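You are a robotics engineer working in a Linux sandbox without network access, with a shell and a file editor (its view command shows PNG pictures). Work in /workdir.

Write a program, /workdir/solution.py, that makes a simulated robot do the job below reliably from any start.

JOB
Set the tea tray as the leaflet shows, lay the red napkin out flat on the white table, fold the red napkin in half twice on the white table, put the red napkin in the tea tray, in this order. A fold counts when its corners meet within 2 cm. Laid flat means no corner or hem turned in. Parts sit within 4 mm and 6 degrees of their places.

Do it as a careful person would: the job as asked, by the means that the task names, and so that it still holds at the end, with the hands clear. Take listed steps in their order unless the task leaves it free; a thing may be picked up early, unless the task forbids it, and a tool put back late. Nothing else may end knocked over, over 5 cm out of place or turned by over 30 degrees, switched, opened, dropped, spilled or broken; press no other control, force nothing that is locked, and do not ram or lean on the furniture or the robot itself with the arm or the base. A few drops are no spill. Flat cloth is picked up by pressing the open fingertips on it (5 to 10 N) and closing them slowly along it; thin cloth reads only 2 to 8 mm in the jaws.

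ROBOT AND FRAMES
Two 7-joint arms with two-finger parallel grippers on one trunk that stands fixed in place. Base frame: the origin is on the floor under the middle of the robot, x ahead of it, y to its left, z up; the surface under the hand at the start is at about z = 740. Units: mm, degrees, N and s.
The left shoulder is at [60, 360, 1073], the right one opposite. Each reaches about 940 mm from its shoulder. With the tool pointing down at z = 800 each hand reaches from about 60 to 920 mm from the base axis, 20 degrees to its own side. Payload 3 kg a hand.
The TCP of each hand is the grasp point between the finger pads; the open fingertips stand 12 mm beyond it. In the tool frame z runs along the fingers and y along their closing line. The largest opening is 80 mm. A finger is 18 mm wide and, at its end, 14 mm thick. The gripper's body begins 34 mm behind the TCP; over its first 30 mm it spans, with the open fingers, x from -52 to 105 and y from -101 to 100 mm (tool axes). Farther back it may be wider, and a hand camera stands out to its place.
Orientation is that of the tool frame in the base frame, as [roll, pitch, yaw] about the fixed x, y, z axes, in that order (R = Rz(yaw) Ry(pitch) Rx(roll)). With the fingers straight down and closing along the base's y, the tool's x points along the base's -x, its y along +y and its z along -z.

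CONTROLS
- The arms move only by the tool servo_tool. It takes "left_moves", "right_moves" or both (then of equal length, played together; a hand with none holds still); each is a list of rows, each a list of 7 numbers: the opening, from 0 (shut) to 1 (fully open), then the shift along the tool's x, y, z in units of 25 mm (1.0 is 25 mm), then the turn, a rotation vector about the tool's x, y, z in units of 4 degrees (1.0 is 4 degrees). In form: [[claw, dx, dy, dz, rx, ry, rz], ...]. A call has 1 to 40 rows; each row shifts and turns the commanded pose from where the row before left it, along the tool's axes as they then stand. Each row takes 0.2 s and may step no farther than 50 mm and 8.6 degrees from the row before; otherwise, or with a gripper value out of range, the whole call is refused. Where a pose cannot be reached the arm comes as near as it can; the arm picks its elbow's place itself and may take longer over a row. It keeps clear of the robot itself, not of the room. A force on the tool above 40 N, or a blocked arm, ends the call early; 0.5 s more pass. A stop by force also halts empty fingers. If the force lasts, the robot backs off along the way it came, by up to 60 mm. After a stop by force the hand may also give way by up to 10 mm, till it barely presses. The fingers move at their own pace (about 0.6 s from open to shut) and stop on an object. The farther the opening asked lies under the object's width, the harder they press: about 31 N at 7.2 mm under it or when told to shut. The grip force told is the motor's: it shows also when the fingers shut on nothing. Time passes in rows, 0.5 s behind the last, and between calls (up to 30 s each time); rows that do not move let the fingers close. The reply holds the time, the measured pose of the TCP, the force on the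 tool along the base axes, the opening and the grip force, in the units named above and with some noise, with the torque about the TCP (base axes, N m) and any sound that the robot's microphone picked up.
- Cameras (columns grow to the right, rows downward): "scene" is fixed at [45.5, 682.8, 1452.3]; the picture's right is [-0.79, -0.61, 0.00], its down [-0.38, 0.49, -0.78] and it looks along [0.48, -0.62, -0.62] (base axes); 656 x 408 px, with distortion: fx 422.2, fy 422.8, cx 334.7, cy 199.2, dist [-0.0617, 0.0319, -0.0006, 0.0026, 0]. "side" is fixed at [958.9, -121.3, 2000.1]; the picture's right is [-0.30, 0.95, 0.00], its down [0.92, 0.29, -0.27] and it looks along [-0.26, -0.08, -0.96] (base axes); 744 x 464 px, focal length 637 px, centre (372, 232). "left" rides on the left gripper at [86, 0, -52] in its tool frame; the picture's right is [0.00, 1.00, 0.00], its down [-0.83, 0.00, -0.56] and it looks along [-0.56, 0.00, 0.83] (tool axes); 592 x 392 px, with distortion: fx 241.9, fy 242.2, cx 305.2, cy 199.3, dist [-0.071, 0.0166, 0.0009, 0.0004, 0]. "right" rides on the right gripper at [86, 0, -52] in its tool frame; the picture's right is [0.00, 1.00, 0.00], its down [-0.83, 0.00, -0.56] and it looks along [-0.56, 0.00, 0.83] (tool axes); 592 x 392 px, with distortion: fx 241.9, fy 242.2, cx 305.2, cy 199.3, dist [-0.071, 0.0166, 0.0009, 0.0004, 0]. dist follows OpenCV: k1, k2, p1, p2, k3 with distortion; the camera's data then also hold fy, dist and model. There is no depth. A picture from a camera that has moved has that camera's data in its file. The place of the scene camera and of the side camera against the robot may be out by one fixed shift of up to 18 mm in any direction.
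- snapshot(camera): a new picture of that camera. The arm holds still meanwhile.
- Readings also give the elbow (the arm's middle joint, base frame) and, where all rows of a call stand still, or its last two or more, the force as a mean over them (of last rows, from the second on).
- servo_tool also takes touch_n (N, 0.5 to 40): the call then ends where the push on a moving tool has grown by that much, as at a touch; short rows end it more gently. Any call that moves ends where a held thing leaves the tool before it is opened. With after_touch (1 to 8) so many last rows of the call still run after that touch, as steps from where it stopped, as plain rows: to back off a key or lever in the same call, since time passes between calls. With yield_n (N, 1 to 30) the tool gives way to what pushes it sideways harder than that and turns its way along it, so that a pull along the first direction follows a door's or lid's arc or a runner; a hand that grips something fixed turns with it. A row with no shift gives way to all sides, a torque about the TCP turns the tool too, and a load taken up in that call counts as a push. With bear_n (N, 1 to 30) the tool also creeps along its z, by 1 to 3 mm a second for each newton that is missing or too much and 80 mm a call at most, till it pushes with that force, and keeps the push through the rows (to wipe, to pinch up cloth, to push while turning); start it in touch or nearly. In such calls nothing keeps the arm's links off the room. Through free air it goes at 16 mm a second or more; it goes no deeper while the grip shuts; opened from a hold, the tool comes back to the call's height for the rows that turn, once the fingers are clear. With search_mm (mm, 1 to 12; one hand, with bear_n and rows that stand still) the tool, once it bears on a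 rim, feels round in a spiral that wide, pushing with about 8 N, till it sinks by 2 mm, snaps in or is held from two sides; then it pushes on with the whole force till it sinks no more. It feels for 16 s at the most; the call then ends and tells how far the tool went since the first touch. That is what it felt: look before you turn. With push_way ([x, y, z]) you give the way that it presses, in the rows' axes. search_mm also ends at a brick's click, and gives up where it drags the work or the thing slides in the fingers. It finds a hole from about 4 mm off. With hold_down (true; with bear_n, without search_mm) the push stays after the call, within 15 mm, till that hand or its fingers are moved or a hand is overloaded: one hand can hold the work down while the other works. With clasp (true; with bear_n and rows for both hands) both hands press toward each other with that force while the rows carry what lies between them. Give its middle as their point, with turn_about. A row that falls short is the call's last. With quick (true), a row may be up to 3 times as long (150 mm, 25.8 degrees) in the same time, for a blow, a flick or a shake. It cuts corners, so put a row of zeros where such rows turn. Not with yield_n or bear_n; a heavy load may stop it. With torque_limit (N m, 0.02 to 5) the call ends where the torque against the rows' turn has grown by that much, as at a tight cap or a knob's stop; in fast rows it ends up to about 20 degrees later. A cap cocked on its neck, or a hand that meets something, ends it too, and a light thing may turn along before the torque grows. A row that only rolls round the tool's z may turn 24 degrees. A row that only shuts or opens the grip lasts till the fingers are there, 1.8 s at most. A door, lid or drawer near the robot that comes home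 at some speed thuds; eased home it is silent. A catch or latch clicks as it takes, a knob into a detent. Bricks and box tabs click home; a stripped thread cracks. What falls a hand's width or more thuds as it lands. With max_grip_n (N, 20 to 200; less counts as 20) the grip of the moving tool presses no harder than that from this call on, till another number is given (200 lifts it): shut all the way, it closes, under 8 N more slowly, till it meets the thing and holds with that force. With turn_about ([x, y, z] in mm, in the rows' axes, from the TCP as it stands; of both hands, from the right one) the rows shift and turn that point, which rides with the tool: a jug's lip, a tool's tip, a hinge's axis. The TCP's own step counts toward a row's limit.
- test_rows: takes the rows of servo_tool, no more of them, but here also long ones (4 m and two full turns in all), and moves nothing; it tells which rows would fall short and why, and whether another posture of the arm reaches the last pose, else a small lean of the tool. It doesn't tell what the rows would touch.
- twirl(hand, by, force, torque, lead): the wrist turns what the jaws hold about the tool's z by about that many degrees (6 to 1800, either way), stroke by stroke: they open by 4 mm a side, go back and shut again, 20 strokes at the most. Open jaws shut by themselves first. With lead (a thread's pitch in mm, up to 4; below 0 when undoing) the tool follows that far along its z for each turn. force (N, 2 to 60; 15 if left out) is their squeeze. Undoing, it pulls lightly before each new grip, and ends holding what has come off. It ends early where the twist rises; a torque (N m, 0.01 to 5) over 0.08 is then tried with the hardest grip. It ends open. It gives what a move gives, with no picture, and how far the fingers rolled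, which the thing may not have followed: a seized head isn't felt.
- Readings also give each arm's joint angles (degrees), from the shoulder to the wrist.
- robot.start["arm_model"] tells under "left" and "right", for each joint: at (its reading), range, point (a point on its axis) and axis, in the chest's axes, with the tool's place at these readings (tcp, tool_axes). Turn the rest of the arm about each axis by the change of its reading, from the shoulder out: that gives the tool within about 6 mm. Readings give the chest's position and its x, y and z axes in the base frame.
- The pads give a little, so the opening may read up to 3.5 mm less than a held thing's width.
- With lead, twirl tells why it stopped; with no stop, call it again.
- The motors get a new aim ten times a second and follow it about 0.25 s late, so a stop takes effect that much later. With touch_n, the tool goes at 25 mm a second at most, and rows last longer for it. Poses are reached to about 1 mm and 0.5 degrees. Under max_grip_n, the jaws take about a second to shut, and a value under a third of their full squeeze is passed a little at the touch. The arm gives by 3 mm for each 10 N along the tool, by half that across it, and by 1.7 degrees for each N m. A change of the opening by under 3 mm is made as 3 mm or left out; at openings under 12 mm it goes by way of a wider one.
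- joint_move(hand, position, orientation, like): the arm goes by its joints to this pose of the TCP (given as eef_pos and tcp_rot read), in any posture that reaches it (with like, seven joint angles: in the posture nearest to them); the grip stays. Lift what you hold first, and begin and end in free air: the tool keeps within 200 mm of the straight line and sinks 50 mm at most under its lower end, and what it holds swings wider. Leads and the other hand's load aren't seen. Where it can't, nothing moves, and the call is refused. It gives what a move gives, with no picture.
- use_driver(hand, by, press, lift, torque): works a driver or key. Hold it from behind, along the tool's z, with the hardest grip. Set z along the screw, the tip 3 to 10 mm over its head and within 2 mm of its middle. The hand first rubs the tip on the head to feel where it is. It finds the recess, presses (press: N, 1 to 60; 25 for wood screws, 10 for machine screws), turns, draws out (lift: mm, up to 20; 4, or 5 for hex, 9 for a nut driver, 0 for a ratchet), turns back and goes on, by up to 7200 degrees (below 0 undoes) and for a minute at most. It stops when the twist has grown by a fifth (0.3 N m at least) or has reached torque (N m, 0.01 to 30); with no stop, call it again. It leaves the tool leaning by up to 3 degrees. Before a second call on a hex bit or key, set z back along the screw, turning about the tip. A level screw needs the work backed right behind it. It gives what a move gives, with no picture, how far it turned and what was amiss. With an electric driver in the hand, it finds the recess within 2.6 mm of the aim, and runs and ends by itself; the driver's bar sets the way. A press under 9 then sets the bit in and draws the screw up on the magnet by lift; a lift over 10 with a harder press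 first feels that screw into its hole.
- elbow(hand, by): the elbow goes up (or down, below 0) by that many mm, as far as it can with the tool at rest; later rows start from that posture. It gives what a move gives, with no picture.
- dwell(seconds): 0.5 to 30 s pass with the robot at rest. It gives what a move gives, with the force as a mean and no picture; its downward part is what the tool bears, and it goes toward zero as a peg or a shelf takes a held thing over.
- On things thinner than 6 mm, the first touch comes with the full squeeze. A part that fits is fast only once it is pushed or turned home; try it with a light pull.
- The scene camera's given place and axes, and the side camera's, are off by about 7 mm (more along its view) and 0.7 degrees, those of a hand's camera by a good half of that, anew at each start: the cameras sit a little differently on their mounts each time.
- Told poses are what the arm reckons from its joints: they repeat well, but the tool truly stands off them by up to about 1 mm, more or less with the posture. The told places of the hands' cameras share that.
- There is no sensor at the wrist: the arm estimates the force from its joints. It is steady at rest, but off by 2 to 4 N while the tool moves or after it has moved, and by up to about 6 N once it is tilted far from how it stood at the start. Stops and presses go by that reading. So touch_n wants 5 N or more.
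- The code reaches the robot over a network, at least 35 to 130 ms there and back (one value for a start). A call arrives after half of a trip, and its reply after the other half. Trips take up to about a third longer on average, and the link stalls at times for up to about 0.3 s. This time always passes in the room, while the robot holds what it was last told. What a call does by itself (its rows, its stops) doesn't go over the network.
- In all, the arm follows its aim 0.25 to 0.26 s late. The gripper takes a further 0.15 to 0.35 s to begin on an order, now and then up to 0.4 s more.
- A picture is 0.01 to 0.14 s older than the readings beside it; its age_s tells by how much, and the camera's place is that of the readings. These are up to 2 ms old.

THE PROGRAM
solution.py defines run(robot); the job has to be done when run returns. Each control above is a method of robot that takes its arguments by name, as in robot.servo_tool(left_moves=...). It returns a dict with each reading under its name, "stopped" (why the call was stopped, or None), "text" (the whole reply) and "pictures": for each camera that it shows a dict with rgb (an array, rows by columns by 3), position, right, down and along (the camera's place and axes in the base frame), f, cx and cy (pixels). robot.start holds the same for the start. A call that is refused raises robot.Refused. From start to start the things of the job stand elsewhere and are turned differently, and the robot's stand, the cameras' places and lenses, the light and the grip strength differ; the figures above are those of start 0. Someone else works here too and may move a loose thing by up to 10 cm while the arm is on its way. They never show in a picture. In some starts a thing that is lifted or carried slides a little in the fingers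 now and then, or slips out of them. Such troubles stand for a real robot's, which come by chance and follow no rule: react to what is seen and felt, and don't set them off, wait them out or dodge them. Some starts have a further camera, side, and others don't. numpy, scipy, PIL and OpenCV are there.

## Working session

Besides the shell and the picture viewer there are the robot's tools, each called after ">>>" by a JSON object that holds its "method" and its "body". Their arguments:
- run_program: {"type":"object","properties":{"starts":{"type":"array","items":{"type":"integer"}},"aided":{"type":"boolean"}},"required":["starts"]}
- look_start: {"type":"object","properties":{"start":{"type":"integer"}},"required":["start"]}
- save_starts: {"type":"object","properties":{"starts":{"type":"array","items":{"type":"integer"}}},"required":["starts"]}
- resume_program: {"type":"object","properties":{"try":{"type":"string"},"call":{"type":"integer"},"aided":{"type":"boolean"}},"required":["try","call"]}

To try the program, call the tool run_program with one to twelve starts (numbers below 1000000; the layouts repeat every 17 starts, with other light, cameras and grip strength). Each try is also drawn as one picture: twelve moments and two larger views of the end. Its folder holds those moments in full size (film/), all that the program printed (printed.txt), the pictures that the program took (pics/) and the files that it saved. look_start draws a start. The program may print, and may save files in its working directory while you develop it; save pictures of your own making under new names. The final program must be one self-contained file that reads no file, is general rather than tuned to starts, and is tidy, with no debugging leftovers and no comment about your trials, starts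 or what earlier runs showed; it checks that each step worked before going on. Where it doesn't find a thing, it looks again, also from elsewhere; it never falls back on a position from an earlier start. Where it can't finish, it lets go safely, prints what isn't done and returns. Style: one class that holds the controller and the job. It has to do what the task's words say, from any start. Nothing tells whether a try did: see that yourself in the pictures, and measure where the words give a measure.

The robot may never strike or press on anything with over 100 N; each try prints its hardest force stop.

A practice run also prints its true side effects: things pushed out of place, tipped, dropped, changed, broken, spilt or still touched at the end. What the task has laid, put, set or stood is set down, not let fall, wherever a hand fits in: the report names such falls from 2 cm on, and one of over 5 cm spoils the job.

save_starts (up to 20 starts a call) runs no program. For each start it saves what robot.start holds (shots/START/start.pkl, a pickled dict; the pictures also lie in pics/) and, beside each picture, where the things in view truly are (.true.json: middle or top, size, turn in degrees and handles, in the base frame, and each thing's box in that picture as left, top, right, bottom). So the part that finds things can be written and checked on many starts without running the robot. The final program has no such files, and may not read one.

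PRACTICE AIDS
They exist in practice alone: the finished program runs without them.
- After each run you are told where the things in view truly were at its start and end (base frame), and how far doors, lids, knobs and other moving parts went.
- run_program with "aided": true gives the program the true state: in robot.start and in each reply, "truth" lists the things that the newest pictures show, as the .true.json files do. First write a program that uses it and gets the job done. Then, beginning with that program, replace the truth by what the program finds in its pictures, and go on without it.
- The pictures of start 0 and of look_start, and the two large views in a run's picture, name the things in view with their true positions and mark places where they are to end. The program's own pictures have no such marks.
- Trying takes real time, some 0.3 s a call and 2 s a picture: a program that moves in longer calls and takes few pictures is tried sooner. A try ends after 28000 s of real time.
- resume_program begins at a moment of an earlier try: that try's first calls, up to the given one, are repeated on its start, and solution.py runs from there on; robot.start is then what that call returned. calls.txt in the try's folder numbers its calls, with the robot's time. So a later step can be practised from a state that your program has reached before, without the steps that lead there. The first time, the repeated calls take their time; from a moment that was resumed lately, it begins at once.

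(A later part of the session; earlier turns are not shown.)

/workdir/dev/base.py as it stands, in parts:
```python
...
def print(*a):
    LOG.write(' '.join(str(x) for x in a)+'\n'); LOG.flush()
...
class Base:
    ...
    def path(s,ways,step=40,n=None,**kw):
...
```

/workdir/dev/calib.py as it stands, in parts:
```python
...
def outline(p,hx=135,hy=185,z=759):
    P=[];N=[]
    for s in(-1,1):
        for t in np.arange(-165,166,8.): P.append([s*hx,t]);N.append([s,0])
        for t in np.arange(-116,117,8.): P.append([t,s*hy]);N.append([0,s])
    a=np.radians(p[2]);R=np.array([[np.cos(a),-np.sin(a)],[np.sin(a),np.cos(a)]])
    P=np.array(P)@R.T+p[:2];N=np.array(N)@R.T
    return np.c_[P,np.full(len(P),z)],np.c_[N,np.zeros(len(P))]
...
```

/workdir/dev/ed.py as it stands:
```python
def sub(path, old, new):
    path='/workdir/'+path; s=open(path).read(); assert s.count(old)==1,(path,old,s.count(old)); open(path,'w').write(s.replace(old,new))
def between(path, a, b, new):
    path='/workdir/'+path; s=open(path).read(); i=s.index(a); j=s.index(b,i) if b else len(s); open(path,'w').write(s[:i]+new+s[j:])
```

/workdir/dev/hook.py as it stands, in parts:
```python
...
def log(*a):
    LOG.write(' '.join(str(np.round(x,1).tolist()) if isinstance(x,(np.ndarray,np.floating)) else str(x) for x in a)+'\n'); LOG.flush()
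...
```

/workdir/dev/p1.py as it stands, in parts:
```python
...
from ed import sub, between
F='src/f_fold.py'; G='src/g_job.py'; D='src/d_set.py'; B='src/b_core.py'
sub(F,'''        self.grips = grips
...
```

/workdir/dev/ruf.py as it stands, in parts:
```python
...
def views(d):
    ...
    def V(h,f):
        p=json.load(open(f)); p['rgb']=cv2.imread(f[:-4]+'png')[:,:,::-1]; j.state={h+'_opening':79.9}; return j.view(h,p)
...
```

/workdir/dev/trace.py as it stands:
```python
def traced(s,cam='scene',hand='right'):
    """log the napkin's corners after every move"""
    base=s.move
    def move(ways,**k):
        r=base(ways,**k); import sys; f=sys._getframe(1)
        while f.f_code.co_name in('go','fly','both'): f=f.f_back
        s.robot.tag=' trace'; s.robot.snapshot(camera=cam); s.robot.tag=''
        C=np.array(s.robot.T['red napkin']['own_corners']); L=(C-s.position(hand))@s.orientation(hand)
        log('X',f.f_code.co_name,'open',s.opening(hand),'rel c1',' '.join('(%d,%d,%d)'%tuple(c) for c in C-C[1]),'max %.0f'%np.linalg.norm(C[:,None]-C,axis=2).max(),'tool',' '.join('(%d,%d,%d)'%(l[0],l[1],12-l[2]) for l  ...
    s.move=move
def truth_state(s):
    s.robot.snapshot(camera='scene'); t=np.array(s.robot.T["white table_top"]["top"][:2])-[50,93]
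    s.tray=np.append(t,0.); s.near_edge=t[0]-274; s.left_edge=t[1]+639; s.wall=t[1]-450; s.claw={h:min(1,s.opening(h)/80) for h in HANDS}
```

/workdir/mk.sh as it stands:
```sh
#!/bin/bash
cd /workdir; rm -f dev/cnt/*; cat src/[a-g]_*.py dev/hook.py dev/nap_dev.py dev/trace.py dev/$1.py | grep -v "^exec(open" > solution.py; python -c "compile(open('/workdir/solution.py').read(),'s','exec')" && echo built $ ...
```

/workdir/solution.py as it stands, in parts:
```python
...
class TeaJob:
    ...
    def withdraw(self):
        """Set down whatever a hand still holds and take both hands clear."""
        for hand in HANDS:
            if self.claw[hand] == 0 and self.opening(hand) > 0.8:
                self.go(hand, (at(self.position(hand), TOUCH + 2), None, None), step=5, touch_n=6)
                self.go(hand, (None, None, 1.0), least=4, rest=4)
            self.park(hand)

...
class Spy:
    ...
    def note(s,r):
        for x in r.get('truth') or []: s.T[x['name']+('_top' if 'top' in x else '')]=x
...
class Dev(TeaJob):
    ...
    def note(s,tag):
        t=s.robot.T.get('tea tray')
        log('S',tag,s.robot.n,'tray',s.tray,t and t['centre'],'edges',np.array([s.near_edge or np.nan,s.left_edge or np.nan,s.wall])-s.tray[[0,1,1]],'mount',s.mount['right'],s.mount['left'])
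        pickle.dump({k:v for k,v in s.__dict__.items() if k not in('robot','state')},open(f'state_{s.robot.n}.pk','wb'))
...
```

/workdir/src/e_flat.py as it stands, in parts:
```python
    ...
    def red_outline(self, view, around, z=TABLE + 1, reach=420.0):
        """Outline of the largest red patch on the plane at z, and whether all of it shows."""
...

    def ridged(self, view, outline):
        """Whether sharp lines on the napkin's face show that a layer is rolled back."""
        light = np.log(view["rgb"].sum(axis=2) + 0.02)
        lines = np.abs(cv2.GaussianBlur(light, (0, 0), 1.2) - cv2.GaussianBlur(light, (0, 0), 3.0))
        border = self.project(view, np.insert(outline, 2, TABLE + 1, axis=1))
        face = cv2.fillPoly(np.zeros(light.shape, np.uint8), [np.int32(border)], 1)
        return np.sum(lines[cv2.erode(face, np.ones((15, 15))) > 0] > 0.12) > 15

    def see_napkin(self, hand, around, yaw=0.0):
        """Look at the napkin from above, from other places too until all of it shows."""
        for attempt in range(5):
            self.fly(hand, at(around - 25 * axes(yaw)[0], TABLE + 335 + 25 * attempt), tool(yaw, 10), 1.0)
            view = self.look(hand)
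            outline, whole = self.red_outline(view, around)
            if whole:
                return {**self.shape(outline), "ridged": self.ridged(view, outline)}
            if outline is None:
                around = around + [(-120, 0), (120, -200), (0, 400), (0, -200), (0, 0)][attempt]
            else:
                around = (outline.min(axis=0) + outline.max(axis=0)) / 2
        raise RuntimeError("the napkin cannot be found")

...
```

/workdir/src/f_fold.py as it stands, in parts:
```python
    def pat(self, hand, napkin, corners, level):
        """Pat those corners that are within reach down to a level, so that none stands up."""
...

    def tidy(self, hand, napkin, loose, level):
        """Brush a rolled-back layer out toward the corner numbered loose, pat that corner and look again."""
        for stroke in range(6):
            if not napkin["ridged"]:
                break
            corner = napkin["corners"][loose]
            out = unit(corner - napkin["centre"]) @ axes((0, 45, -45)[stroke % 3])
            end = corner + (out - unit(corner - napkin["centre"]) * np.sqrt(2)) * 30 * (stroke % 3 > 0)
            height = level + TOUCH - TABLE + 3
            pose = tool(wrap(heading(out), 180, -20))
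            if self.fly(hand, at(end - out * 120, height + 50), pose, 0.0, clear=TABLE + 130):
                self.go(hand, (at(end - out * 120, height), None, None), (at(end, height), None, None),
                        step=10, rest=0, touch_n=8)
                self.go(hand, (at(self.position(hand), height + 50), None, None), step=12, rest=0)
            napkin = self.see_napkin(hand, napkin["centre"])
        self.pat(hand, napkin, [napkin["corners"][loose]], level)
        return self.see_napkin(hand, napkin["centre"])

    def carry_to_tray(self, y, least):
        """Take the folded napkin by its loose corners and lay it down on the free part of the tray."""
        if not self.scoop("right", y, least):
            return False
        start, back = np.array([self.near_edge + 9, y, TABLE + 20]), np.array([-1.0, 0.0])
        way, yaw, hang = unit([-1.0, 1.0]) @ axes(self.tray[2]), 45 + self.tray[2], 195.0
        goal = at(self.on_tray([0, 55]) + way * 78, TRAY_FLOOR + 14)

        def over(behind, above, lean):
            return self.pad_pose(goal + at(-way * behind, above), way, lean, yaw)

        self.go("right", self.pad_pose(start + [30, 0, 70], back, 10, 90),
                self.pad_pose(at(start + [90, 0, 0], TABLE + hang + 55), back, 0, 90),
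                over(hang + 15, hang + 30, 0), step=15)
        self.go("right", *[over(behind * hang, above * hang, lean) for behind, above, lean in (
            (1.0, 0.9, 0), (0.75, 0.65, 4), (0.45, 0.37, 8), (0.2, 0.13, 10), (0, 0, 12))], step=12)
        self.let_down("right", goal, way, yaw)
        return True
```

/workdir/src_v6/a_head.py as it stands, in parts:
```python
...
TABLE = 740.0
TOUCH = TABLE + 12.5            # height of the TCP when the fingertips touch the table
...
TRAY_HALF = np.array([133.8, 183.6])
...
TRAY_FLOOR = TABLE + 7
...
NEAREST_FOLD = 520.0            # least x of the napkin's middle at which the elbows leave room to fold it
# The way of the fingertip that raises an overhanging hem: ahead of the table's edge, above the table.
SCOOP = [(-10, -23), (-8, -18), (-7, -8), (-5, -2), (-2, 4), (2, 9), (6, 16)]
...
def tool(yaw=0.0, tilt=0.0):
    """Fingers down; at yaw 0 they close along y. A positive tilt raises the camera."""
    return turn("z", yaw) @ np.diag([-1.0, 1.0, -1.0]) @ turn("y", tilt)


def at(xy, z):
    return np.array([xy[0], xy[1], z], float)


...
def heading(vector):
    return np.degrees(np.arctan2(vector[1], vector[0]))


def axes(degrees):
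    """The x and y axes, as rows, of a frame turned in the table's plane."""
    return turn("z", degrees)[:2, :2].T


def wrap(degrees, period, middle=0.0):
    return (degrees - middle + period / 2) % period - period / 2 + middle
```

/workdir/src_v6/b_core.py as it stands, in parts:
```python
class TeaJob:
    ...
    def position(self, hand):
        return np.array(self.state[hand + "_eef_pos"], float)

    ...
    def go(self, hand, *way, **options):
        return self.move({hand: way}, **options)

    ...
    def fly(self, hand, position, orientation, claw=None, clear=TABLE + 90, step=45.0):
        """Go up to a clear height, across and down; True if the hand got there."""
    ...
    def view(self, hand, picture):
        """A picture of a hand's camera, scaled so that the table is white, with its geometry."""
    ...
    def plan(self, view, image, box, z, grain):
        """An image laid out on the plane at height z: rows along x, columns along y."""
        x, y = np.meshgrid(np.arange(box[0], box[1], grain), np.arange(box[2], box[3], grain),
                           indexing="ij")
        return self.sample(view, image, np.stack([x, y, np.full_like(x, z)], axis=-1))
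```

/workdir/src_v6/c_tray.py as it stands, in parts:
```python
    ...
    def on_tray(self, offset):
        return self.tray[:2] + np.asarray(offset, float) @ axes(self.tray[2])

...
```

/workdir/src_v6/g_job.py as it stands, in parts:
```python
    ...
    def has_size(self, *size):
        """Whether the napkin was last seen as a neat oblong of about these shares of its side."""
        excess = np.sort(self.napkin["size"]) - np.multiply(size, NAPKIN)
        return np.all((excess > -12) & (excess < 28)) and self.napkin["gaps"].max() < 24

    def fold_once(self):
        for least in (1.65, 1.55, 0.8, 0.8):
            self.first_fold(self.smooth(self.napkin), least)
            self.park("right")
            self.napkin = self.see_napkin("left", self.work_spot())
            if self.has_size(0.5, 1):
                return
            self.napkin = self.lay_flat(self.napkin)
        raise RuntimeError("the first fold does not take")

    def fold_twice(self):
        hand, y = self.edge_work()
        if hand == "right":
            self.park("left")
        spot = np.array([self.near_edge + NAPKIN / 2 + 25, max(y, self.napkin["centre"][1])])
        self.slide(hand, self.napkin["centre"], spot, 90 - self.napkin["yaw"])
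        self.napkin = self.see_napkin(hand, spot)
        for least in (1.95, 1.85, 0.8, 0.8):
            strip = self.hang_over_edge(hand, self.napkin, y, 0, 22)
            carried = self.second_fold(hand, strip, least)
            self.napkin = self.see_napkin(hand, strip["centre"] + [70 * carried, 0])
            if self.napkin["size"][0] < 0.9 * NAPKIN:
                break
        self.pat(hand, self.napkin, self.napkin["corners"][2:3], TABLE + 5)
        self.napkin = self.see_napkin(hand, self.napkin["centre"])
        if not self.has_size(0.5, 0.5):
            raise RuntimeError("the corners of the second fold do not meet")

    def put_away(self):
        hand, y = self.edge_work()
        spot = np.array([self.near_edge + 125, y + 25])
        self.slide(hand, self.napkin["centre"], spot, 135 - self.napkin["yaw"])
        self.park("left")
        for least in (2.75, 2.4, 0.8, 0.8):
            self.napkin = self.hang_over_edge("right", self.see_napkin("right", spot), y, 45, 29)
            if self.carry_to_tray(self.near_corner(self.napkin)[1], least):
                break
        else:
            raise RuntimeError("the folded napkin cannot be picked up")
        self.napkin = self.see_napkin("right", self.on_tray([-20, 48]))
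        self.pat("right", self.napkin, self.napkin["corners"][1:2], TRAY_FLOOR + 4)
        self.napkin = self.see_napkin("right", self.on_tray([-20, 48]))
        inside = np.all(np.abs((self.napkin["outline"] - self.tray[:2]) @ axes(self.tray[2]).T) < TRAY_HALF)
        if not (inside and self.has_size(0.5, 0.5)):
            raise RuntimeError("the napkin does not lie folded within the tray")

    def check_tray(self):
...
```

View /workdir/v/a.png

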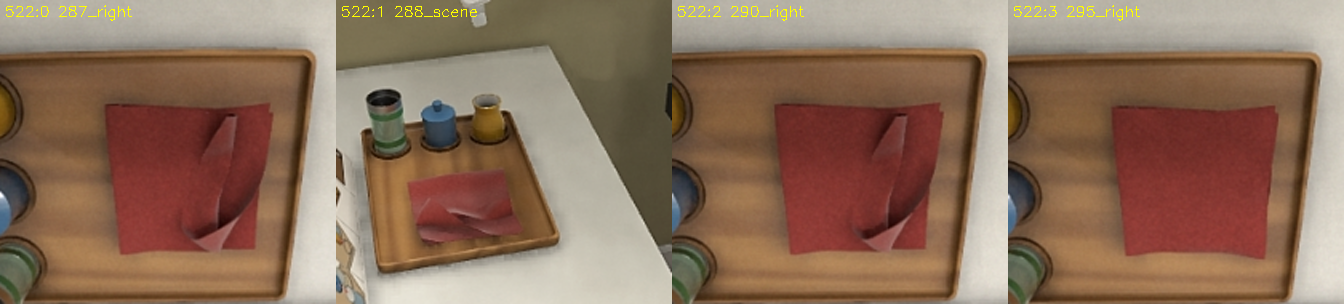

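```bash
cd /workdir && python3 - <<'E'
import sys; sys.path.insert(0,'dev')
from ed import *
between('src/e_flat.py','    def ridged(','    def see_napkin(','''    def ridges(self, view, outline):
        """Points on the napkin's face where sharp lines show, as they do where a layer is rolled back."""
        light = np.log(view["rgb"].sum(axis=2) + 0.02)
        lines = np.abs(cv2.GaussianBlur(light, (0, 0), 1.2) - cv2.GaussianBlur(light, (0, 0), 3.0))
        low, high = outline.min(axis=0), outline.max(axis=0)
        sharp = self.plan(view, lines, (low[0], high[0], low[1], high[1]), TABLE + 1, 1.5) > 0.12
        face = cv2.fillPoly(np.zeros(sharp.shape, np.uint8), [np.int32((outline - low)[:, ::-1] / 1.5)], 1)
        return low + 1.5 * np.argwhere(sharp & (cv2.erode(face, np.ones((17, 17)), borderValue=0) > 0))

''')
sub('src/e_flat.py','"ridged": self.ridged(view, outline)}','"ridges": self.ridges(view, outline)}')
between('src/f_fold.py','    def tidy(','    def carry_to_tray(','''    def tidy(self, hand, around, loose, level):
        """Look at the folded napkin, brush out a rolled-back layer, pat the loose corner and look again.

        A stroke goes across the roll, beside the corner numbered loose; none follows if the napkin shifts.
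        """
        napkin = first = self.see_napkin(hand, around)
        for inset in (30, 60, 30):
            if len(napkin["ridges"]) < FEW_RIDGES or np.linalg.norm(napkin["centre"] - first["centre"]) > 12:
                break
            corner, frame = napkin["corners"][loose], axes(napkin["yaw"])
            frame *= np.sign(frame @ (corner - napkin["centre"]))[:, None]
            out, along = frame[np.argsort(np.std(napkin["ridges"] @ frame.T, axis=0))]
            end, height = corner - along * inset, level + TOUCH - TABLE + 5
            if self.fly(hand, at(end - out * 110, height + 50), tool(wrap(heading(out), 180, -20)), 0.0,
                        clear=TABLE + 130):
                self.go(hand, (at(end - out * 110, height), None, None), (at(end, height), None, None),
                        step=10, rest=0, touch_n=8)
                self.go(hand, (at(self.position(hand), height + 50), None, None), step=12, rest=0)
            napkin = self.see_napkin(hand, around)
        self.pat(hand, napkin, [napkin["corners"][loose]], level)
        return self.see_napkin(hand, around)

''')
sub('src/a_head.py','''# The way of the fingertip that raises''','''FEW_RIDGES = 20                 # a napkin with fewer sharp points on its face counts as smooth
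# The way of the fingertip that raises''')
sub('src/g_job.py','''        self.pat(hand, self.napkin, self.napkin["corners"][2:3], TABLE + 5)
        self.napkin = self.see_napkin(hand, self.napkin["centre"])
''','''        self.napkin = self.tidy(hand, self.napkin, 2, TABLE + 5)
''')
sub('src/g_job.py','''        self.napkin = self.see_napkin("right", self.on_tray([-20, 48]))
        self.pat("right", self.napkin, self.napkin["corners"][1:2], TRAY_FLOOR + 4)
        self.napkin = self.see_napkin("right", self.on_tray([-20, 48]))
        inside = np.all(np.abs((self.napkin["outline"] - self.tray[:2]) @ axes(self.tray[2]).T) < TRAY_HALF)
        if not (inside and self.has_size(0.5, 0.5)):
            raise RuntimeError("the napkin does not lie folded within the tray")
''','''        self.napkin = self.see_napkin("right", self.on_tray([-20, 48]))
        if self.in_tray(18):
            self.napkin = self.tidy("right", self.napkin, 1, TRAY_FLOOR + 4)
        if not (self.in_tray(0) and self.has_size(0.5, 0.5) and len(self.napkin["ridges"]) < FEW_RIDGES):
            raise RuntimeError("the napkin does not lie neatly folded within the tray")
''')
sub('src/g_job.py','''    def fold_once(self):
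''','''    def in_tray(self, margin):
        """Whether the napkin was last seen this far inside the outside of the tray's rim."""
        local = (self.napkin["outline"] - self.tray[:2]) @ axes(self.tray[2]).T
        return np.all(np.abs(local) < TRAY_HALF - margin)

    def fold_once(self):
''')
sub('src/f_fold.py','''    def tidy(self, hand, around, loose, level):
        """Look at the folded napkin, brush out a rolled-back layer, pat the loose corner and look again.
''','''    def tidy(self, hand, napkin, loose, level):
        """Brush out a rolled-back layer of the folded napkin, pat its loose corner and look again.
''')
sub('src/f_fold.py','''        napkin = first = self.see_napkin(hand, around)
''','''        around = napkin["centre"]
''')
sub('src/f_fold.py','''np.linalg.norm(napkin["centre"] - first["centre"]) > 12:''','''np.linalg.norm(napkin["centre"] - around) > 12:''')
E
cat > dev/ruf2.py <<'E'
from ruf import *
for run in (124,118,107):
    for d in sorted(glob.glob(f'/workdir/runs/{run}_*')):
        try: j,F,V=views(d)
        except IndexError: continue
        s=''
        for h,f in F[-11:-3]:
            v=V(h,f)
            if v['place'][2]<1100: s+='    -'; continue
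            o,w=j.red_outline(v,v['place'][:2]+[110,0])
            R_=j.ridges(v,o); s+=' %4d'%len(R_)
        print(d[-3:],s,np.std(R_,axis=0) if len(R_) else '', 'ymax',o[:,1].max().round(),'xmin',o[:,0].min().round())
E
cd dev && python3 ruf2.py; cd ..; cat src/[a-g]_*.py | awk 'length>110'
```

```text
522     -    -    0    0    0    0  539  515 [43.2 12.2] ymax -110.0 xmin 537.0
523     -    -    0    0    0    0    0    0  ymax -115.0 xmin 626.0
524     -    -    0    0    0    0    0    0  ymax -14.0 xmin 566.0
525     -    -    0    0    0    0    0    0  ymax -60.0 xmin 529.0
526     -    -    0    0    0    0    0    0  ymax -61.0 xmin 527.0
527     -    -    0    0    0    0    0    0  ymax -10.0 xmin 635.0
528     -    -    0    0    0    0    0    0  ymax -106.0 xmin 628.0
529     -    -    0    0    0    0    0    0  ymax -157.0 xmin 585.0
530     -    -    0    0    0    0    0    0  ymax -111.0 xmin 624.0
531     -    -    0    0    0    0    0    0  ymax -161.0 xmin 487.0
532     -    -    0    0    0    0    0    0  ymax -107.0 xmin 583.0
533     -    -    0    0    0    0    0    0  ymax -64.0 xmin 524.0
510     -    -    0    0    0    0    0    0  ymax -8.0 xmin 619.0
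511     -    -    0    0    0    0    0    0  ymax -114.0 xmin 626.0
512     -    -    0    0    0    0    0    0  ymax -166.0 xmin 581.0
514     -    -    0    0    0    0    0    0  ymax -162.0 xmin 478.0
515     -    -    0    0    0    0    0    0  ymax -100.0 xmin 584.0
516     -    -    0    0    0    0    0    0  ymax -56.0 xmin 532.0
517     -    -    0    0    0    0    0    0  ymax 29.0 xmin 431.0
518     -    -    0    0    0    0    0    0  ymax -60.0 xmin 527.0
519     -    -    0    0    0    0    0    0  ymax -156.0 xmin 632.0
520     -    -    0    0    0    0    0    0  ymax -58.0 xmin 587.0
521     -    -    0    0    0    0    0    0  ymax -21.0 xmin 581.0
400     -    -    0    0    0    0    0    0  ymax -154.0 xmin 633.0
401     -    -    0    0    0    0    0    0  ymax -64.0 xmin 582.0
402     -    -    0    0    0    0    0    0  ymax -2.0 xmin 580.0
403     -    -    0    0    0    0    0    0  ymax -106.0 xmin 524.0
404     -    -    0    0    0    0    0    0  ymax -112.0 xmin 638.0
405     -    -    0    0    0    0    0    0  ymax -8.0 xmin 575.0
406     -    -    0    0    0    0    0    0  ymax -61.0 xmin 529.0
407     -    -    0    0    0    0    0    0  ymax -59.0 xmin 536.0
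412     -    -    0    0    0    0    0    0  ymax -164.0 xmin 473.0
414     -    -    0    0    0    0    0    0  ymax -58.0 xmin 518.0
415     -    -    0    0    0    0    0    0  ymax 40.0 xmin 437.0
```

```bash
cd /workdir && cat > dev/e59.py <<'E'
class P(Dev):
    def hang_over_edge(s,hand,n,y,yaw,over): return super().hang_over_edge(hand,n,y,yaw,19 if yaw else over)
    def carry_to_tray(s,y,least): return super().carry_to_tray(y,0.8)
    def see_napkin(s,*a,**k):
        n=super().see_napkin(*a,**k); log('G ridges',len(n['ridges'])); return n
def run(robot):
    s=P(Spy(robot))
    try:
        for f,tag in((s.set_tray,'set'),(s.lay_out,'flat'),(s.fold_once,'fold1'),(s.fold_twice,'fold2'),(s.put_away,'end'),(s.check_tray,'ok')):
            f(); s.note(tag)
    except RuntimeError as e: log('S FAILED',e)
    s.withdraw()
E
./mk.sh e59; grep -c "def in_tray\|class P(Dev)" solution.py
```

```text
built e59
2
```

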